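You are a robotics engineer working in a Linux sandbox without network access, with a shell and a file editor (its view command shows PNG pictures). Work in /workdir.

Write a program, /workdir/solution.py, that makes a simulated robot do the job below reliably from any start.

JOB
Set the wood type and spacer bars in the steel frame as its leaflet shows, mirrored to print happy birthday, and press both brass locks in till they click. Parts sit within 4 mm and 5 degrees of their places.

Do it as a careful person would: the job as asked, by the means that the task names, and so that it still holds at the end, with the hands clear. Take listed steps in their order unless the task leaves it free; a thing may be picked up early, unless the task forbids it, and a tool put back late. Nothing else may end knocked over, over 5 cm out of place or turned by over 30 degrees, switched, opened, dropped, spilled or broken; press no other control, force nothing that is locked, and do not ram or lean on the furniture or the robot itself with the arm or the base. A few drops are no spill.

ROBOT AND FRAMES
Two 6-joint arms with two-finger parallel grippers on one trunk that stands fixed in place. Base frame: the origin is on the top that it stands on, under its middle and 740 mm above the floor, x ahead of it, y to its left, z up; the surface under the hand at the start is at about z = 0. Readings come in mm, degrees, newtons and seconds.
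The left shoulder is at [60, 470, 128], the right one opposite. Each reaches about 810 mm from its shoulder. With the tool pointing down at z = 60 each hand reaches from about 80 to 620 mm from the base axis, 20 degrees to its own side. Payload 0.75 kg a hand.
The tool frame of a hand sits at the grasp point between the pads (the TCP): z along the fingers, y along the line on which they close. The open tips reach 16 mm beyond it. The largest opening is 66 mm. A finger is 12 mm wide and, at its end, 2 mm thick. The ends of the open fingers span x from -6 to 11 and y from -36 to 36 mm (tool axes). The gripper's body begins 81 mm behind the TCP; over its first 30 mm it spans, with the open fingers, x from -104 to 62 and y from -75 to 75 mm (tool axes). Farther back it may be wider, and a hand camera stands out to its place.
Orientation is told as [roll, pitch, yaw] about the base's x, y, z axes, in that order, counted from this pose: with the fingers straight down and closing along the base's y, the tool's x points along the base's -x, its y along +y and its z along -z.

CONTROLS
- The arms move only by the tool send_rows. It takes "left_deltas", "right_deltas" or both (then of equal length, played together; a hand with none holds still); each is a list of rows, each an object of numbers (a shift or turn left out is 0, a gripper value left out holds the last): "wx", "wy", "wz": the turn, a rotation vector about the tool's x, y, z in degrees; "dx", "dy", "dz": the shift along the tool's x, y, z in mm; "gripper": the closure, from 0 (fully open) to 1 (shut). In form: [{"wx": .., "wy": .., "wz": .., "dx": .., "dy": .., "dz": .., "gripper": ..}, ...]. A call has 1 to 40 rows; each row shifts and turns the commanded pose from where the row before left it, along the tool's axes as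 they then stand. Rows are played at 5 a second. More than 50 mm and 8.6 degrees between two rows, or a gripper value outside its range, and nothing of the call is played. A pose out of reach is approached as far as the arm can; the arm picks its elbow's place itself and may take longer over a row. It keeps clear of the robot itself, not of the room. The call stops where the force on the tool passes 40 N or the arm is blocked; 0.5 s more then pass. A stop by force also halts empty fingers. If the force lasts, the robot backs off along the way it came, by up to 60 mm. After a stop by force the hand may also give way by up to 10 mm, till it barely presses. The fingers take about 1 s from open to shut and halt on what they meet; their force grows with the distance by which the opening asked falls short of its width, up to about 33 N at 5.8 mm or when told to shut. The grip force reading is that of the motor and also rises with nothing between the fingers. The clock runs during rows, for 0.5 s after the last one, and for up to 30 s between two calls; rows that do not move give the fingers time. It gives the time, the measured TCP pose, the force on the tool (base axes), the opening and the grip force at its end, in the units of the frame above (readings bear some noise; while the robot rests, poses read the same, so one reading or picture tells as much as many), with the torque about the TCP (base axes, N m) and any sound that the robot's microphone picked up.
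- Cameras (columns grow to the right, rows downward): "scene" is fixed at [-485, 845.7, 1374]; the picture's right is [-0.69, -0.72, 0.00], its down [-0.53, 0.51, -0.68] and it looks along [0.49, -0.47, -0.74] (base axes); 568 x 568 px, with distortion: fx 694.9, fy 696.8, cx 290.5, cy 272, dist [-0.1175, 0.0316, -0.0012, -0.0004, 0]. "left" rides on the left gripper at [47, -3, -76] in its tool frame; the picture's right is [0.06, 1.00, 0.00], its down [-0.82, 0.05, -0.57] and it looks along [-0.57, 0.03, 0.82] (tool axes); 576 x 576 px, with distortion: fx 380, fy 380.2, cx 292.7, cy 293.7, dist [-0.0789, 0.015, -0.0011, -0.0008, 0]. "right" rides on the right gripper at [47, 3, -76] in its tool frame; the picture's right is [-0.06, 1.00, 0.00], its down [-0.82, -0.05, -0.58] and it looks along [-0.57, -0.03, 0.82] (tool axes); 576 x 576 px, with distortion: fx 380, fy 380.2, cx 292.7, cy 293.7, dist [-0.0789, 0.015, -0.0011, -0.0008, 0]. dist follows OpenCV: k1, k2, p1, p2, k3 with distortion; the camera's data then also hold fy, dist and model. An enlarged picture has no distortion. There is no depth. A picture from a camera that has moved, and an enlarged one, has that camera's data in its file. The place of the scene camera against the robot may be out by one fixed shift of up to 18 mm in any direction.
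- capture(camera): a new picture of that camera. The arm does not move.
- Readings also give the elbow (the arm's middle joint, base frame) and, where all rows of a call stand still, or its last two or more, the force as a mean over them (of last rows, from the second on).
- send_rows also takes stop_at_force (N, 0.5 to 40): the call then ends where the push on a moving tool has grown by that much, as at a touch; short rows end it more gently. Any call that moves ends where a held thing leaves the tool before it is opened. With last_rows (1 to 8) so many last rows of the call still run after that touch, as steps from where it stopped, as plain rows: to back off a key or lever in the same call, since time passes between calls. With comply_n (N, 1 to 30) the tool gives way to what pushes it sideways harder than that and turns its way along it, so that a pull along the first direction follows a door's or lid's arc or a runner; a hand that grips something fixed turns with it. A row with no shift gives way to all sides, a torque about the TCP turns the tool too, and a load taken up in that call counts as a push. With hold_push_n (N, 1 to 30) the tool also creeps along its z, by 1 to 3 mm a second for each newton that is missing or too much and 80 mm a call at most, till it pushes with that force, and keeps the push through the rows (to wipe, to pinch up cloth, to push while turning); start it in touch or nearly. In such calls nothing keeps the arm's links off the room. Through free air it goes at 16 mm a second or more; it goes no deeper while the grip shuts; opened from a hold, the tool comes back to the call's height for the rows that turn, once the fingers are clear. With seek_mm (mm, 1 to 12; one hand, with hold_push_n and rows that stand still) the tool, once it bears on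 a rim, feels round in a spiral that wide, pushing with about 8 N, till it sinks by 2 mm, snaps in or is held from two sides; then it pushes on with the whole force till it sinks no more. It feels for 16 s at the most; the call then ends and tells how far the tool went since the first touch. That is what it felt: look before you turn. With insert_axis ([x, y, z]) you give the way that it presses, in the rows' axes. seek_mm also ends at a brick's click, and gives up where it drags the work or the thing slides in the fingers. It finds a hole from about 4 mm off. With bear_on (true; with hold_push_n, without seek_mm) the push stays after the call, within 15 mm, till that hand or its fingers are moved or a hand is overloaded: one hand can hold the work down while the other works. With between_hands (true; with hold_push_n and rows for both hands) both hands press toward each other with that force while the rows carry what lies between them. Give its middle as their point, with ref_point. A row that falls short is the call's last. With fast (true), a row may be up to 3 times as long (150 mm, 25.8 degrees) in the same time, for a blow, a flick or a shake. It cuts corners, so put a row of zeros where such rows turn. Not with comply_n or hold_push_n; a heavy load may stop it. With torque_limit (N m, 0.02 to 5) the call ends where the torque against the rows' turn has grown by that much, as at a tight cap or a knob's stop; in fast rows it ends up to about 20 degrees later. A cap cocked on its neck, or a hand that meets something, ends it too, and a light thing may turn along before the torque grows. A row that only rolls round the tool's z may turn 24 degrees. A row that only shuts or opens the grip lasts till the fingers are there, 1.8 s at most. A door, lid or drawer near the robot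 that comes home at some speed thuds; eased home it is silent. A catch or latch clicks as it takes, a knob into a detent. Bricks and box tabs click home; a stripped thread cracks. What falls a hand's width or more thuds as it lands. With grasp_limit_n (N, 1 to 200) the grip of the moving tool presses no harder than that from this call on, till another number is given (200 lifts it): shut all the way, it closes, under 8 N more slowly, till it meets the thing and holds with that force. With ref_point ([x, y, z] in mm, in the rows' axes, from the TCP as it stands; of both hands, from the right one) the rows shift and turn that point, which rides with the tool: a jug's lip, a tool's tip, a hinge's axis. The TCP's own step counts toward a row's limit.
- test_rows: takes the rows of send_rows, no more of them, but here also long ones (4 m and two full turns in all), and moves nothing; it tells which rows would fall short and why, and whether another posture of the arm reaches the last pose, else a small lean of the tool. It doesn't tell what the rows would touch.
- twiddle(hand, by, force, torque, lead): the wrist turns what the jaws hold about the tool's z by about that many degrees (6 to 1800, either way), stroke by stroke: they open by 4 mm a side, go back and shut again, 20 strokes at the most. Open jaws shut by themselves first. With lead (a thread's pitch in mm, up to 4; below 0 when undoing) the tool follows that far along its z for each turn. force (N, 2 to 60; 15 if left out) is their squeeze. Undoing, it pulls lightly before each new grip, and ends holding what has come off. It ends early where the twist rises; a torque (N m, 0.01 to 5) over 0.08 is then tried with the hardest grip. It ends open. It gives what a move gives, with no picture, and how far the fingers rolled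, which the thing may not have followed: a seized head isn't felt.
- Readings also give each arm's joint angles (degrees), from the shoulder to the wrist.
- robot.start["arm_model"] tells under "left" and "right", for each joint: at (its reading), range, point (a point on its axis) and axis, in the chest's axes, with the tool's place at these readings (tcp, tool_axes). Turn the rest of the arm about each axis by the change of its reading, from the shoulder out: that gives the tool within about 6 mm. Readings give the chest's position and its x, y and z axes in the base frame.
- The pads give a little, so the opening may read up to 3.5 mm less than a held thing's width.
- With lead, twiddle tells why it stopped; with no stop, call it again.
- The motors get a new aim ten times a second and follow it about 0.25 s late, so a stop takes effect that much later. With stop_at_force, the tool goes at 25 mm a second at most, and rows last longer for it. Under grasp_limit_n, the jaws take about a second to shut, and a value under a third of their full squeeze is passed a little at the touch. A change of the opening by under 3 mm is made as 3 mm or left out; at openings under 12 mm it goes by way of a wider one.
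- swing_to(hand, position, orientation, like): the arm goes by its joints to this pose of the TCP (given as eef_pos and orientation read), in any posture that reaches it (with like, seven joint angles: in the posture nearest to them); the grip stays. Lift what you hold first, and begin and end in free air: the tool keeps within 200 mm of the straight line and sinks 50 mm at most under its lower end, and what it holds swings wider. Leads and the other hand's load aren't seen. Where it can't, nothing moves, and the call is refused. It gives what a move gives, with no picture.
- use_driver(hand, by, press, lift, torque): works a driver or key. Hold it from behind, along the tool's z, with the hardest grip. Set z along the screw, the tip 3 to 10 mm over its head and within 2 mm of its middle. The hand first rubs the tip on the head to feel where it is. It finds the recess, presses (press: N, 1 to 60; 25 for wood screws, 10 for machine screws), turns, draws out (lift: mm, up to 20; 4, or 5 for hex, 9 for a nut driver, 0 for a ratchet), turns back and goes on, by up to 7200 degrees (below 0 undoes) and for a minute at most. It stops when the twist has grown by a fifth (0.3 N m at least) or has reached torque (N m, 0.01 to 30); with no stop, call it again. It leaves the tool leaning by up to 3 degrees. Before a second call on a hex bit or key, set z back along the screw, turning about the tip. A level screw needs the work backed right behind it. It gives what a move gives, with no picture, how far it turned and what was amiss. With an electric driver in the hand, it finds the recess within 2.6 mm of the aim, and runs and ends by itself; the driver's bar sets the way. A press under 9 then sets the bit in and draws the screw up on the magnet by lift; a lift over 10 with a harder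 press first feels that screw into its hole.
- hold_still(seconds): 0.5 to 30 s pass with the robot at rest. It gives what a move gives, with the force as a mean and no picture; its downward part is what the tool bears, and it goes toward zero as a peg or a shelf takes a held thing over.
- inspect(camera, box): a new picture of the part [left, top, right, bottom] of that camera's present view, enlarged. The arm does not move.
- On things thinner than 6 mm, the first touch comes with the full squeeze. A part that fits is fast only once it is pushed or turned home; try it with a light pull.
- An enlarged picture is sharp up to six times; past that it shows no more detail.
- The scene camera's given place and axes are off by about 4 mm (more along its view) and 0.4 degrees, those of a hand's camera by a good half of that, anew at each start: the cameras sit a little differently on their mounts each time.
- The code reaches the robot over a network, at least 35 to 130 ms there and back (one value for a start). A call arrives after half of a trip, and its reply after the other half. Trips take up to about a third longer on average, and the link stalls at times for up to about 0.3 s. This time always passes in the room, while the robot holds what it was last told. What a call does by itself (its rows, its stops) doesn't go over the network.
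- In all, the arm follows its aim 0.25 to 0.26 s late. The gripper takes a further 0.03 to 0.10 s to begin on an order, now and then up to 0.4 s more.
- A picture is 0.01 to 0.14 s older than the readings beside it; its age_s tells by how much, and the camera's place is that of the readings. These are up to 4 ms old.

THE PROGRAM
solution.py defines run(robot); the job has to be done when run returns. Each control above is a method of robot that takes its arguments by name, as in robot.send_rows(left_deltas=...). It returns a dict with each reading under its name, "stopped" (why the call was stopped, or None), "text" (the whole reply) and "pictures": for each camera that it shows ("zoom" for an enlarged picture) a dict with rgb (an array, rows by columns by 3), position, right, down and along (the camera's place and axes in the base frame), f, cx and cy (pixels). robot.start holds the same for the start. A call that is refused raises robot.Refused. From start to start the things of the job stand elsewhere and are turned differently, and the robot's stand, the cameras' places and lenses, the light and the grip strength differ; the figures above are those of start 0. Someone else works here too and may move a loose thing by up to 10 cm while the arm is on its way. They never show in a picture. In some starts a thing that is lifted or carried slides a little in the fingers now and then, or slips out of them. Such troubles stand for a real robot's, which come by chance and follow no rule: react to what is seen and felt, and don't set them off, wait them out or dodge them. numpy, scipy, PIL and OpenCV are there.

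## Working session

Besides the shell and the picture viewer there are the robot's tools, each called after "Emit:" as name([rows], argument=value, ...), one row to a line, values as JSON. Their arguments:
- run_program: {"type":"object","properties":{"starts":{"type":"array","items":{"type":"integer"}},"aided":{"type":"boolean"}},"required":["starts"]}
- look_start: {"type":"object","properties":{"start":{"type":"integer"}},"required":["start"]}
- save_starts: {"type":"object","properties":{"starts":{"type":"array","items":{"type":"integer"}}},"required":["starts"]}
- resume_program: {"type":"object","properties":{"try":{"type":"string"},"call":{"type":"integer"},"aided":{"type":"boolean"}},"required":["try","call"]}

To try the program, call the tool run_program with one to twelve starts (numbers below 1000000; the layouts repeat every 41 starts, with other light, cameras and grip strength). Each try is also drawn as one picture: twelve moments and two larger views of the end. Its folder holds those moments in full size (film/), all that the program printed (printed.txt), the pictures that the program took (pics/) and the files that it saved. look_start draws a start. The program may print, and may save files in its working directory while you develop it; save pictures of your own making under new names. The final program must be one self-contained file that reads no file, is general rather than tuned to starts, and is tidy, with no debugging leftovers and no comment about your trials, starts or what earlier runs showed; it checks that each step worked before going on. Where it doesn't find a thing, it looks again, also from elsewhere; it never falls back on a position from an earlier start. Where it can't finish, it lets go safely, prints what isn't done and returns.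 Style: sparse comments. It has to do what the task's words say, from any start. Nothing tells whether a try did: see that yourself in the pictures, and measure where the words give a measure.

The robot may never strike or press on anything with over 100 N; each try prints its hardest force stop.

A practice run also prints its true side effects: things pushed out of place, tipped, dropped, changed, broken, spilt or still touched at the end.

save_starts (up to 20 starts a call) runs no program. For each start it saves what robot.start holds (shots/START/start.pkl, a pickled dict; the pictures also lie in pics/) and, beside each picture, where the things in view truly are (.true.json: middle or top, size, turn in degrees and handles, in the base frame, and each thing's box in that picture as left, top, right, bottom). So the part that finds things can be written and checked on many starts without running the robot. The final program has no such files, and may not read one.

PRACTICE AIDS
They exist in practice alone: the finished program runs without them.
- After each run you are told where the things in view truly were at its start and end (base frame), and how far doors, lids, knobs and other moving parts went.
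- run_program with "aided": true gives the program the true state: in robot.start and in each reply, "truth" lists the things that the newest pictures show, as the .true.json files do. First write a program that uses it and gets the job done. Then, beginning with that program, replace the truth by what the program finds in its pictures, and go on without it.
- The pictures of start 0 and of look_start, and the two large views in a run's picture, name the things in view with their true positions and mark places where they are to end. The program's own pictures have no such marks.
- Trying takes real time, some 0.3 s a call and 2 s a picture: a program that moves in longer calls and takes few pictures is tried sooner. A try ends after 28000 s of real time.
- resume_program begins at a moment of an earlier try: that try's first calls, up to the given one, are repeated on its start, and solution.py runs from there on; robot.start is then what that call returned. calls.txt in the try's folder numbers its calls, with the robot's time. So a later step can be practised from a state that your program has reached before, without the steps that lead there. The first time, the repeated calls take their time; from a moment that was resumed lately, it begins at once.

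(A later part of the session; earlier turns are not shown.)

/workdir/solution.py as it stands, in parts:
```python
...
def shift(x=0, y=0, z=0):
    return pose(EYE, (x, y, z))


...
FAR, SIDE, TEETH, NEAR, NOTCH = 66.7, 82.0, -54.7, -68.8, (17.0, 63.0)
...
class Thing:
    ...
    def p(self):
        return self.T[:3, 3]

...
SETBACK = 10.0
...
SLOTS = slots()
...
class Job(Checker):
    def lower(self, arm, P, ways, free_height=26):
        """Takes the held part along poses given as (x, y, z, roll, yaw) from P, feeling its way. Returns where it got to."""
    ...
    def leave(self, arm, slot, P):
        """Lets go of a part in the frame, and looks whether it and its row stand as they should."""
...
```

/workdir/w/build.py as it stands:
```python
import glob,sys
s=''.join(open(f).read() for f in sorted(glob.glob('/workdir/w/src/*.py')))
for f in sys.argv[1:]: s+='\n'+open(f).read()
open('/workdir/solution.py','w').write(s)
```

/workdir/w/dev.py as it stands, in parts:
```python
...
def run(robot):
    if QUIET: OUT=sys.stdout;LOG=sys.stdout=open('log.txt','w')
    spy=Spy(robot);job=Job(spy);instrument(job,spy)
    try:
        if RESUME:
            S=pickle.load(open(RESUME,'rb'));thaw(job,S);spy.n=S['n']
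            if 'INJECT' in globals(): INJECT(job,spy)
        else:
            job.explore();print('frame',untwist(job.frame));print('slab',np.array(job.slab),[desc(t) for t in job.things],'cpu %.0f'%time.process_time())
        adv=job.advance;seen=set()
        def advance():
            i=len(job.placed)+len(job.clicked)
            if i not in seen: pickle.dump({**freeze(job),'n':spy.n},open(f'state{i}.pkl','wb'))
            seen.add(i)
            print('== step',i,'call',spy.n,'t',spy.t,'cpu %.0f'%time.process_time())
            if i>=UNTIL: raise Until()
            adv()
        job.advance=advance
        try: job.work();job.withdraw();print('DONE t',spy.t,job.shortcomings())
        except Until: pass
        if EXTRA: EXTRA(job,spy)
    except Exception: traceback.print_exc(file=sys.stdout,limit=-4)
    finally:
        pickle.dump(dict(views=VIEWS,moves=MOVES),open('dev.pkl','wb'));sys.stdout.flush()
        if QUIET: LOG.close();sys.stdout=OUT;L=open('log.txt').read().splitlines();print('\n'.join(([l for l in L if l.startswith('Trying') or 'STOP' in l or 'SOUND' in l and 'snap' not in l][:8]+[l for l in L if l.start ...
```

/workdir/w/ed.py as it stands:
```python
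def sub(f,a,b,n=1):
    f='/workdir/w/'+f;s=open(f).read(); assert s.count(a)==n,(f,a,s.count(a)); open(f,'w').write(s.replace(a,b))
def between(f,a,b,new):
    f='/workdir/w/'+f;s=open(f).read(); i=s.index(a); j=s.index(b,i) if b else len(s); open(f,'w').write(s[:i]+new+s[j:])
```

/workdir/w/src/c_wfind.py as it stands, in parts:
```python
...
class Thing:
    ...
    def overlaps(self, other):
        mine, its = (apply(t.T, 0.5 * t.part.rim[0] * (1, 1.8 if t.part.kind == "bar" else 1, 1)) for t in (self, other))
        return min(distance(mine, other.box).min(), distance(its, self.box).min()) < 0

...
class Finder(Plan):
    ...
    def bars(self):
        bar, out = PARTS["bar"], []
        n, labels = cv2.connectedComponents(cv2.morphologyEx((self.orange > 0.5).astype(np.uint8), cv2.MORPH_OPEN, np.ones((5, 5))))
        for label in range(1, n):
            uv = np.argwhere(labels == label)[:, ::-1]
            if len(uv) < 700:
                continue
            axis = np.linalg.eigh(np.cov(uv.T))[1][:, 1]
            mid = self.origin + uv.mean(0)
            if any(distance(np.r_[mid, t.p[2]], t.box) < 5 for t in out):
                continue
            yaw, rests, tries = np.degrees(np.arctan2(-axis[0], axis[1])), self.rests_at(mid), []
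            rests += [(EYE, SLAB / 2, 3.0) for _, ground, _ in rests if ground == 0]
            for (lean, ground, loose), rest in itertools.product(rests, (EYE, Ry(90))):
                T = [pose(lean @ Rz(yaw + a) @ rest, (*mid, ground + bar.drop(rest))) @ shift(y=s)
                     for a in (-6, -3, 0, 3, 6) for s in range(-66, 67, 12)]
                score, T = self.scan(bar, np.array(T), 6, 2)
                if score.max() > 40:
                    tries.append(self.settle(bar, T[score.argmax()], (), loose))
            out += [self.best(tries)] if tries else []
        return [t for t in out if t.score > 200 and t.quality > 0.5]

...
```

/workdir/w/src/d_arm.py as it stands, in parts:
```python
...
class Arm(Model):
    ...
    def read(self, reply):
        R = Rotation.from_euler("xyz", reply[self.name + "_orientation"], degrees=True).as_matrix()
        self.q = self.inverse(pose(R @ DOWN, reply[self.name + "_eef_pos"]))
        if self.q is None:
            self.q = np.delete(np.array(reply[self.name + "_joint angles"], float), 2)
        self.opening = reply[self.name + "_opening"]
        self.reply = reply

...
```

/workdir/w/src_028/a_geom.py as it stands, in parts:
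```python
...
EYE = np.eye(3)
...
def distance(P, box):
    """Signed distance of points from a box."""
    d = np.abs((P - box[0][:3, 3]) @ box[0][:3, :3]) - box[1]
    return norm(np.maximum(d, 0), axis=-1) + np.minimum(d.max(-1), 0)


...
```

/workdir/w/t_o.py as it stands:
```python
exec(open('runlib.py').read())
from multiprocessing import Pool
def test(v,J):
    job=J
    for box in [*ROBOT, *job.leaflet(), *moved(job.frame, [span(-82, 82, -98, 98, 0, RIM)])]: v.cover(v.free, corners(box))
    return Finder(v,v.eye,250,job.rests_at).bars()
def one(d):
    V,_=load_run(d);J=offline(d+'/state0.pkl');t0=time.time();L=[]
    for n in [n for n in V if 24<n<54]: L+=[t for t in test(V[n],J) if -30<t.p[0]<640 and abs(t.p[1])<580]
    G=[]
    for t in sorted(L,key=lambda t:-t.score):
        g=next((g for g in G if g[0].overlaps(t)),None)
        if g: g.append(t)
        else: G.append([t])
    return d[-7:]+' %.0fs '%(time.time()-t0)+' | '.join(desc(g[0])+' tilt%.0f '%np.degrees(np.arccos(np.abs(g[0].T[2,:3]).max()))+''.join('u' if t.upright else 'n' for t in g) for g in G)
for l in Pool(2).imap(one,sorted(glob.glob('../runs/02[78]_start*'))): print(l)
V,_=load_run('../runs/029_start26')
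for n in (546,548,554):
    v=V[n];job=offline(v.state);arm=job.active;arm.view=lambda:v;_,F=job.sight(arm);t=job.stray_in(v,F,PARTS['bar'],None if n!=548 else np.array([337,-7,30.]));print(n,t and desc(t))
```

View /workdir/w/a.png

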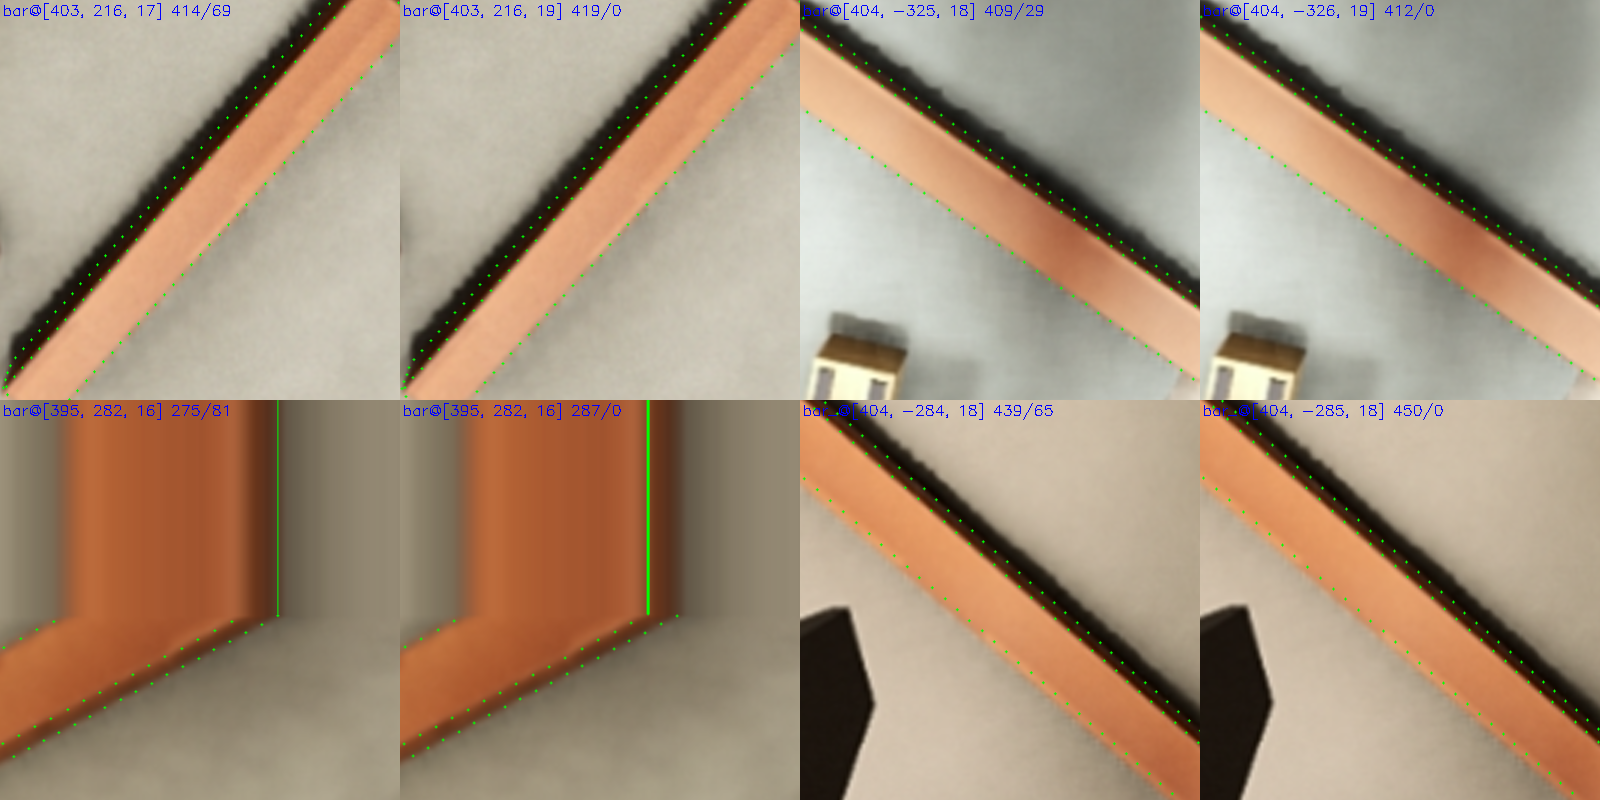

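```bash
cd /workdir/w; python3 - <<'E'
exec(open('ed.py').read())
sub('src/c_wfind.py','t.score > 200 and t.quality > 0.5]','t.score > 200 and t.quality > 0.4]')
sub('src/c_wfind.py','''        return min(distance(mine, other.box).min(), distance(its, self.box).min()) < 0''','''        rise = (other.p - self.p) * EYE[2]
        return min(distance(mine + rise, other.box).min(), distance(its - rise, self.box).min()) < 0''')
E
python3 t_o.py | head -24 | grep -n "|.*|.*|"
cat > cfg.py <<'E'
RESUME='/workdir/runs/029_start26/state17.pkl';UNTIL=99;EXTRA=None;QUIET=True
E
python3 build.py dev.py cfg.py
```

```text
1:start10 3s bar@[507, 293, 17] 562/137 tilt1 uu | bar@[400, 241, 17] 419/167 tilt1 uu | bar@[285, 409, 17] 415/14 tilt1 u | bar@[531, -383, 8] 366/101 tilt1 u
6:start46 3s bar@[354, 211, 16] 582/101 tilt0 uuu | bar@[453, 194, 18] 535/118 tilt1 uuu | bar_@[411, -284, 18] 441/26 tilt1 nu | bar_@[270, 362, 13] 205/27 tilt5 n
8:start50 2s bar@[454, 241, 17] 620/206 tilt2 uuu | bar@[465, 62, 16] 597/145 tilt1 u | bar@[392, 279, 16] 525/152 tilt1 uuuu | bar_@[180, 234, 14] 201/32 tilt15 n
17:start21 2s bar@[381, 325, 16] 678/168 tilt1 uuuu | bar@[459, 240, 17] 632/253 tilt1 uuu | bar_@[456, -366, 18] 473/6 tilt1 n | bar@[182, -251, 13] 234/11 tilt16 u
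```

Emit:
resume_program(try="029_start26", call=420)

```text
start 26: the program ran to its end; ended at 1729 s after 290 calls; force stops 0; side effects: none; picture: runs/030_start26/film.png
truly, at the start (base frame, mm): steel type frame middle [325.0, 0.0, 17.0], turned -90.0 degrees; flower block middle [411.0, 153.0, 21.0], turned 99.0 degrees; letter h block middle [238.0, -380.0, 21.0], turned -164.0 degrees; letter a block middle [193.0, 362.0, 21.0], turned 99.0 degrees; letter p block middle [338.0, -338.0, 21.0], turned 99.0 degrees; letter p block middle [119.0, 202.0, 12.0], turned -150.0 degrees; letter y block middle [161.0, -254.0, 10.0], turned -151.0 degrees; flower block middle [383.0, 212.0, 21.0], turned -126.0 degrees; letter b block middle [288.0, -393.0, 21.0], turned -176.0 degrees; letter i block middle [510.0, -42.0, 21.0], turned -20.0 degrees; letter r block middle [352.0, -142.0, 21.0], turned -131.0 degrees; letter t block middle [150.0, -109.0, 12.0], turned -71.0 degrees; letter h block middle [321.0, -216.0, 21.0], turned -78.0 degrees; letter d block middle [227.0, 277.0, 21.0], turned -121.0 degrees; letter a block middle [288.0, -293.0, 21.0], turned -102.0 degrees; letter y block middle [475.0, 144.0, 21.0], turned 154.0 degrees
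truly, at the end (base frame, mm): steel type frame middle [326.0, -1.0, 17.0], turned -90.0 degrees; flower block middle [358.0, -68.0, 25.0], turned -90.0 degrees; letter h block middle [307.0, 3.0, 25.0], turned 90.0 degrees; letter a block middle [358.0, -20.0, 25.0], turned -90.0 degrees; letter p block middle [358.0, 2.0, 25.0], turned -90.0 degrees; letter p block middle [358.0, 22.0, 25.0], turned -90.0 degrees; letter y block middle [307.0, 70.0, 25.0], turned -90.0 degrees; flower block middle [358.0, 66.0, 25.0], turned -90.0 degrees; letter b block middle [307.0, -72.0, 25.0], turned -90.0 degrees; letter i block middle [307.0, -55.0, 25.0], turned -90.0 degrees; letter r block middle [307.0, -39.0, 25.0], turned -90.0 degrees; letter t block middle [307.0, -18.0, 25.0], turned -90.0 degrees; letter h block middle [358.0, -43.0, 25.0], turned 90.0 degrees; letter d block middle [307.0, 25.0, 25.0], turned -90.0 degrees; letter a block middle [307.0, 48.0, 25.0], turned -90.0 degrees; letter y block middle [358.0, 42.0, 25.0], turned -90.0 degrees
Trying again: the arm did not get through
Trying again: the A does not stand as it should
Trying again: the stray Y was not caught
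Trying again: the stray Y was not caught
== step 21 call 701 t 1705.4 cpu 89
DONE t 1726.0 []
```

```bash
cd /workdir/w; grep -v "^      \[" ../runs/030_start26/log.txt | cut -c1-170 | head -120
```

```text
== step 17 call 420 t 982.2 cpu 1
Trying again: the arm did not get through
== step 17 call 421 t 985.5 cpu 1
  [423] sight F [331.5   1.9   8.3   0.    0.1   0.6] None
  [442] stroke 8 right [14.7 17.8 15.4 15.7 14.9 22.5 14.9 14.1]
  [444] sight F [330.4   2.3   8.9   0.1   0.2   0.5] None
      meas A False [0.  0.7 3.2] q0.72 
      meas Y False [0.  1.3 2.9] q0.76 
  [446] sight F [330.4   2.3   9.1   0.    0.1   0.6] None
      meas A False [0.  0.7 3.2] q0.72 
      meas Y False [0.  1.3 2.9] q0.76 
  [448] sight F [330.2   1.9   9.    0.    0.2   0.5] None
      meas A False [0.  0.7 3.2] q0.72 
      meas Y False [0.  1.3 2.9] q0.76 
  [450] sight F [330.9   2.3   9.2  -0.    0.    0.6] None
      meas Y False [0.  1.3 2.9] q0.76 
  [452] sight F [330.7   2.    8.9   0.   -0.    0.5] None
      meas Y False [0.  1.3 2.9] q0.76 
Trying again: the A does not stand as it should
== step 15 call 452 t 1062.2 cpu 4
  [454] sight F [330.5   1.9   8.7   0.1   0.2   0.6] None
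      meas D True [-0.5  3.4  0.6] q0.85 
  [454] stray_in A None
  [457] sight F [330.4   2.3   8.9   0.2   0.1   0.7] None
      meas D True [-0.1  3.  -0.9] q0.73 
  [457] stray_in A None
== step 15 call 457 t 1070.8 cpu 7
  [460] sight F [329.3   2.    8.8  -0.    0.    0.5] None
      meas D True [-0.2  3.1  0.1] q0.73 
  [460] stray_in Y ('Y_@[310, 60, 34] 54/0', array([-0.9,  0.1, -0.3]), np.float64(0.62))
  [465] pick left False open 39.1/20.0 tilt -6 q [ 66.  16.  93. -16.  57. -21.] 
Trying again: the stray Y was not caught
== step 15 call 465 t 1096.2 cpu 9
  [467] sight F [330.6   2.6   8.9   0.1   0.1   0.5] None
      meas D True [-0.6  3.1 -0.1] q0.87 
  [467] stray_in Y ('Y_@[379, 49, 51] 83/0', array([ 0.2, -0.9, -0.3]), np.float64(0.54))
== step 15 call 467 t 1100.9 cpu 12
  [469] sight F [329.    4.2   8.8   0.1   0.1   0.7] None
  [469] stray_in Y None
Trying again: the stray Y was not caught
== step 15 call 469 t 1108.0 cpu 13
  [471] sight F [330.7   2.4   8.9   0.1   0.1   0.5] None
      meas D True [-0.6  3.1  0.1] q0.87 
  [471] stray_in Y None
  [474] sight F [332.9   0.5   8.7  -0.2   0.4   0.6] None
      meas D True [-1.3  3.6  0.1] q0.85 
  [474] stray_in Y None
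  [476] sight F [331.3   1.5   9.3   0.    0.1   0.6] None
      meas D True [-0.8  3.3  0.4] q0.78 
== step 15 call 476 t 1122.5 cpu 16
  [478] inspect lock_@[469, 51, 15] 217/0 -> lock_@[469, 50, 15] 266/41 whole 1.00
  [512] inspect A@[294, -291, 19] 262/105 -> A@[294, -291, 18] 236/95 whole 1.00
  [516] pick right True open 32.8/34.0 tilt 18 q [ 25. -14. 134.  21.  53. 115.] 
  [518] sight F [330.7   2.6   9.2  -0.2  -0.1   0.7] G [-0.6 -7.4 -0.1] pad [ 0.3 -0.5  5.2] q0.73
  [525] sight F [330.8   3.2   9.3  -0.    0.    0.6] None
      meas A True [-10.8  -0.1  -0.6] q0.73 
== step 16 call 525 t 1232.5 cpu 48
  [529] inspect H_@[169, -251, 12] 145/11 -> B_@[168, -252, 10] 97/32 whole 1.00
  [535] pick right True open 32.9/34.0 tilt 1 q [ 61. -15. 133.   3.  64.  28.] rest [ 281.  -187.2   19.5]
  [543] inspect B_@[281, -187, 20] 97/0 -> Y_@[283, -185, 19] 88/35 whole 1.00
  [547] pick right True open 32.9/34.0 tilt 35 q [ 70.  -0. 127. -42.  53. -84.] rest [ 281.  -187.2   19. ]
  [554] inspect Y@[281, -187, 19] 88/0 -> Y@[280, -187, 20] 195/78 whole 1.00
  [557] pick right True open 32.8/34.0 tilt 18 q [ 40.   2. 116.  24.  62.  89.] 
  [559] sight F [331.1   2.7   9.5  -0.2  -0.    0.7] G [-0.3 -7.4  0. ] pad [0.3 1.5 5.6] q0.75
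  [566] sight F [331.    2.5   9.3  -0.    0.    0.6] None
      meas I False [-0.6  2.  -0.2] q0.42 
      meas T False [-1.  -0.1 -0.3] q0.35 
      meas Y True [-11.    0.2  -0.2] q0.76 
  [568] sight F [330.7   2.4   8.9   0.1   0.2   0.6] None
== step 17 call 568 t 1336.1 cpu 61
  [570] sight F [331.8   2.1   8.6   0.    0.1   0.6] None
  [578] stroke 3 right [14.9 16.1 15.5]
  [580] sight F [330.3   2.2   8.8   0.1   0.2   0.6] None
      meas Y True [-0.3  0.7  0.1] q0.80 
  [582] inspect bar@[551, -335, 10] 463/185 -> bar_@[551, -333, 9] 460/89 whole 1.00
  [586] pick right True open 13.9/15.0 tilt -0 q [ 14.  33.  68.   3.  81. -78.] rest [ 281.  -187.2   20.1]
  [593] inspect bar@[281, -187, 16] 460/0 -> bar@[287, -193, 16] 500/49 whole 1.00
  [597] pick right True open 15.8/17.0 tilt 25 q [48. 29. 79.  4. 99. -1.] 
  [599] sight F [330.1   2.6   8.8   0.   -0.    0.7] G [0.2 0.5 0.4] pad [  0.3 -34.6   4.8] q0.74
== step 18 call 607 t 1448.2 cpu 70
  [609] sight F [330.4   2.4   9.    0.    0.1   0.5] None
      meas bar True [-1.1  0.2  0. ] q0.61 slide -1.0
  [611] sight F [330.7   2.1   8.3   0.1   0.5   0.6] None
  [616] stroke 2 right [19.1 19.6]
== step 18 call 616 t 1472.6 cpu 71
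  [619] inspect lock_@[469, 50, 15] 266/41 -> lock_@[469, 50, 15] 265/42 whole 1.00
  [623] pick left True open 21.1/22.0 tilt -15 q [46. 39. 59.  1. 65. -7.] rest [281.  187.8  15.5]
  [630] inspect lock_@[281, 188, 16] 265/0 -> lock_@[280, 188, 15] 261/64 whole 1.00
  [634] pick left True open 43.9/45.0 tilt 40 q [ 31.  11. 114.  41.  71.  54.] rest [281.  187.8  20. ]
  [641] inspect lock@[281, 188, 20] 261/0 -> lock@[282, 188, 19] 199/50 whole 1.00
  [644] pick left True open 12.4/13.0 tilt 25 q [ 60.  19.  93. -12.  88. -31.] 
  [646] sight F [330.8   1.4   9.4   0.2   0.1   0.5] G [-0.4  0.2 -0.8] pad [1.1 0.6 8.8] q0.83
  [655] sight F [330.3   1.9   9.5   0.2   0.1   0.6] None
      meas lock True [ 2.1 -0.6 -0.4] q0.84 
== step 19 call 655 t 1582.4 cpu 81
  [658] inspect lock_@[406, -194, 15] 189/28 -> lock_@[405, -194, 15] 230/38 whole 1.00
  [662] pick right True open 43.9/45.0 tilt -0 q [37. 21. 89.  3. 73. -9.] rest [ 281.  -187.2   15.5]
  [669] inspect lock_@[281, -187, 16] 230/0 -> lock_@[279, -187, 15] 320/63 whole 1.00
  [673] pick right True open 43.9/45.0 tilt 40 q [ 40.  29.  85.  20. 104.  21.] rest [ 281.  -187.2   20. ]
  [680] inspect lock@[281, -187, 20] 320/0 -> lock@[281, -189, 19] 222/63 whole 1.00
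  [684] pick right True open 12.4/13.0 tilt 25 q [ 60.  17.  97. -14.  88. -43.] 
  [686] sight F [330.9   2.4   9.3  -0.2   0.    0.4] G [1.  0.9 1.3] pad [0.6 0.1 8.7] q0.83
  [695] sight F [330.7   2.7   9.2  -0.1   0.1   0.5] None
      meas lock True [ 0.9  0.  -0.1] q0.81 
== step 20 call 695 t 1689.3 cpu 89
  [697] sight F [330.3   2.7   9.1  -0.1   0.    0.5] None
  SOUND 700 heard snap
== step 21 call 701 t 1705.4 cpu 89
  [704] sight F [330.5   0.5   9.4  -0.   -0.    0.2] None
  SOUND 707 heard snap
  [710] sight F [330.8   2.4   9.1  -0.    0.1   0.4] None
      meas lock True [ 0.6 -0.3  0.6] q0.69 
DONE t 1726.0 []
```

```bash
cd /workdir/w
cat > cfg_faults.py <<'E'
RESUME=None;UNTIL=99;EXTRA=None;QUIET=True
# per start: faults for bars 0,8,17 as (dx,dy,z,yaw)
FAULTS={31:[(0,-4,10,0),None,(-5,0,12,0)],32:[(0,5,10,0),None,(0,-5,12,0)],34:[(0,-12,10,0),None,(0,6,12,0)],35:[(0,14,10,0),None,(7,0,22,0)],
 36:[(0,-33,10,0),None,(0,-16,12,0)],39:[(0,35,10,0),None,(-12,0,12,3)],40:[None,(0,-5,10,0),None],78:[None,(0,6,10,0),(20,0,24,12)],
 41:[None,(0,-25,10,0),None],42:[(-30,0,12,35),(0,22,10,0),None],43:[None,(42,0,24,8),None],52:[(22,0,12,0),(-15,0,12,-20),None]}
def SETUP(job):
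    F=FAULTS[int(os.getcwd().split('start')[-1])];orig=job.set_bar
    def bad(arm,slot):
        k=[0,8,17].index(SLOTS.index(slot));f,F[k]=F[k],None
        if f is None: return orig(arm,slot)
        x=slot.p[0] if k==2 else min([FAR]+[t.p[0]-t.part.half[0] for t in job.placed])-SETBACK-8.5
        P=shift(x,0,slot.p[2]);print('FAULT',k,f)
        job.lower(arm,P,[(f[0],f[1]*arm.side,f[2]+6,0,f[3]),(f[0],f[1]*arm.side,f[2],0,f[3])],38)
        job.leave(arm,slot,P)
    job.set_bar=bad
E
python3 - <<'E'
exec(open('ed.py').read())
sub('dev.py',"        adv=job.advance;seen=set()","        if 'SETUP' in globals(): SETUP(job)\n        adv=job.advance;seen=set()")
E
python3 build.py dev.py cfg_faults.py; python3 -c "exec(open('/workdir/solution.py').read())"
```

```text
(no output)
```

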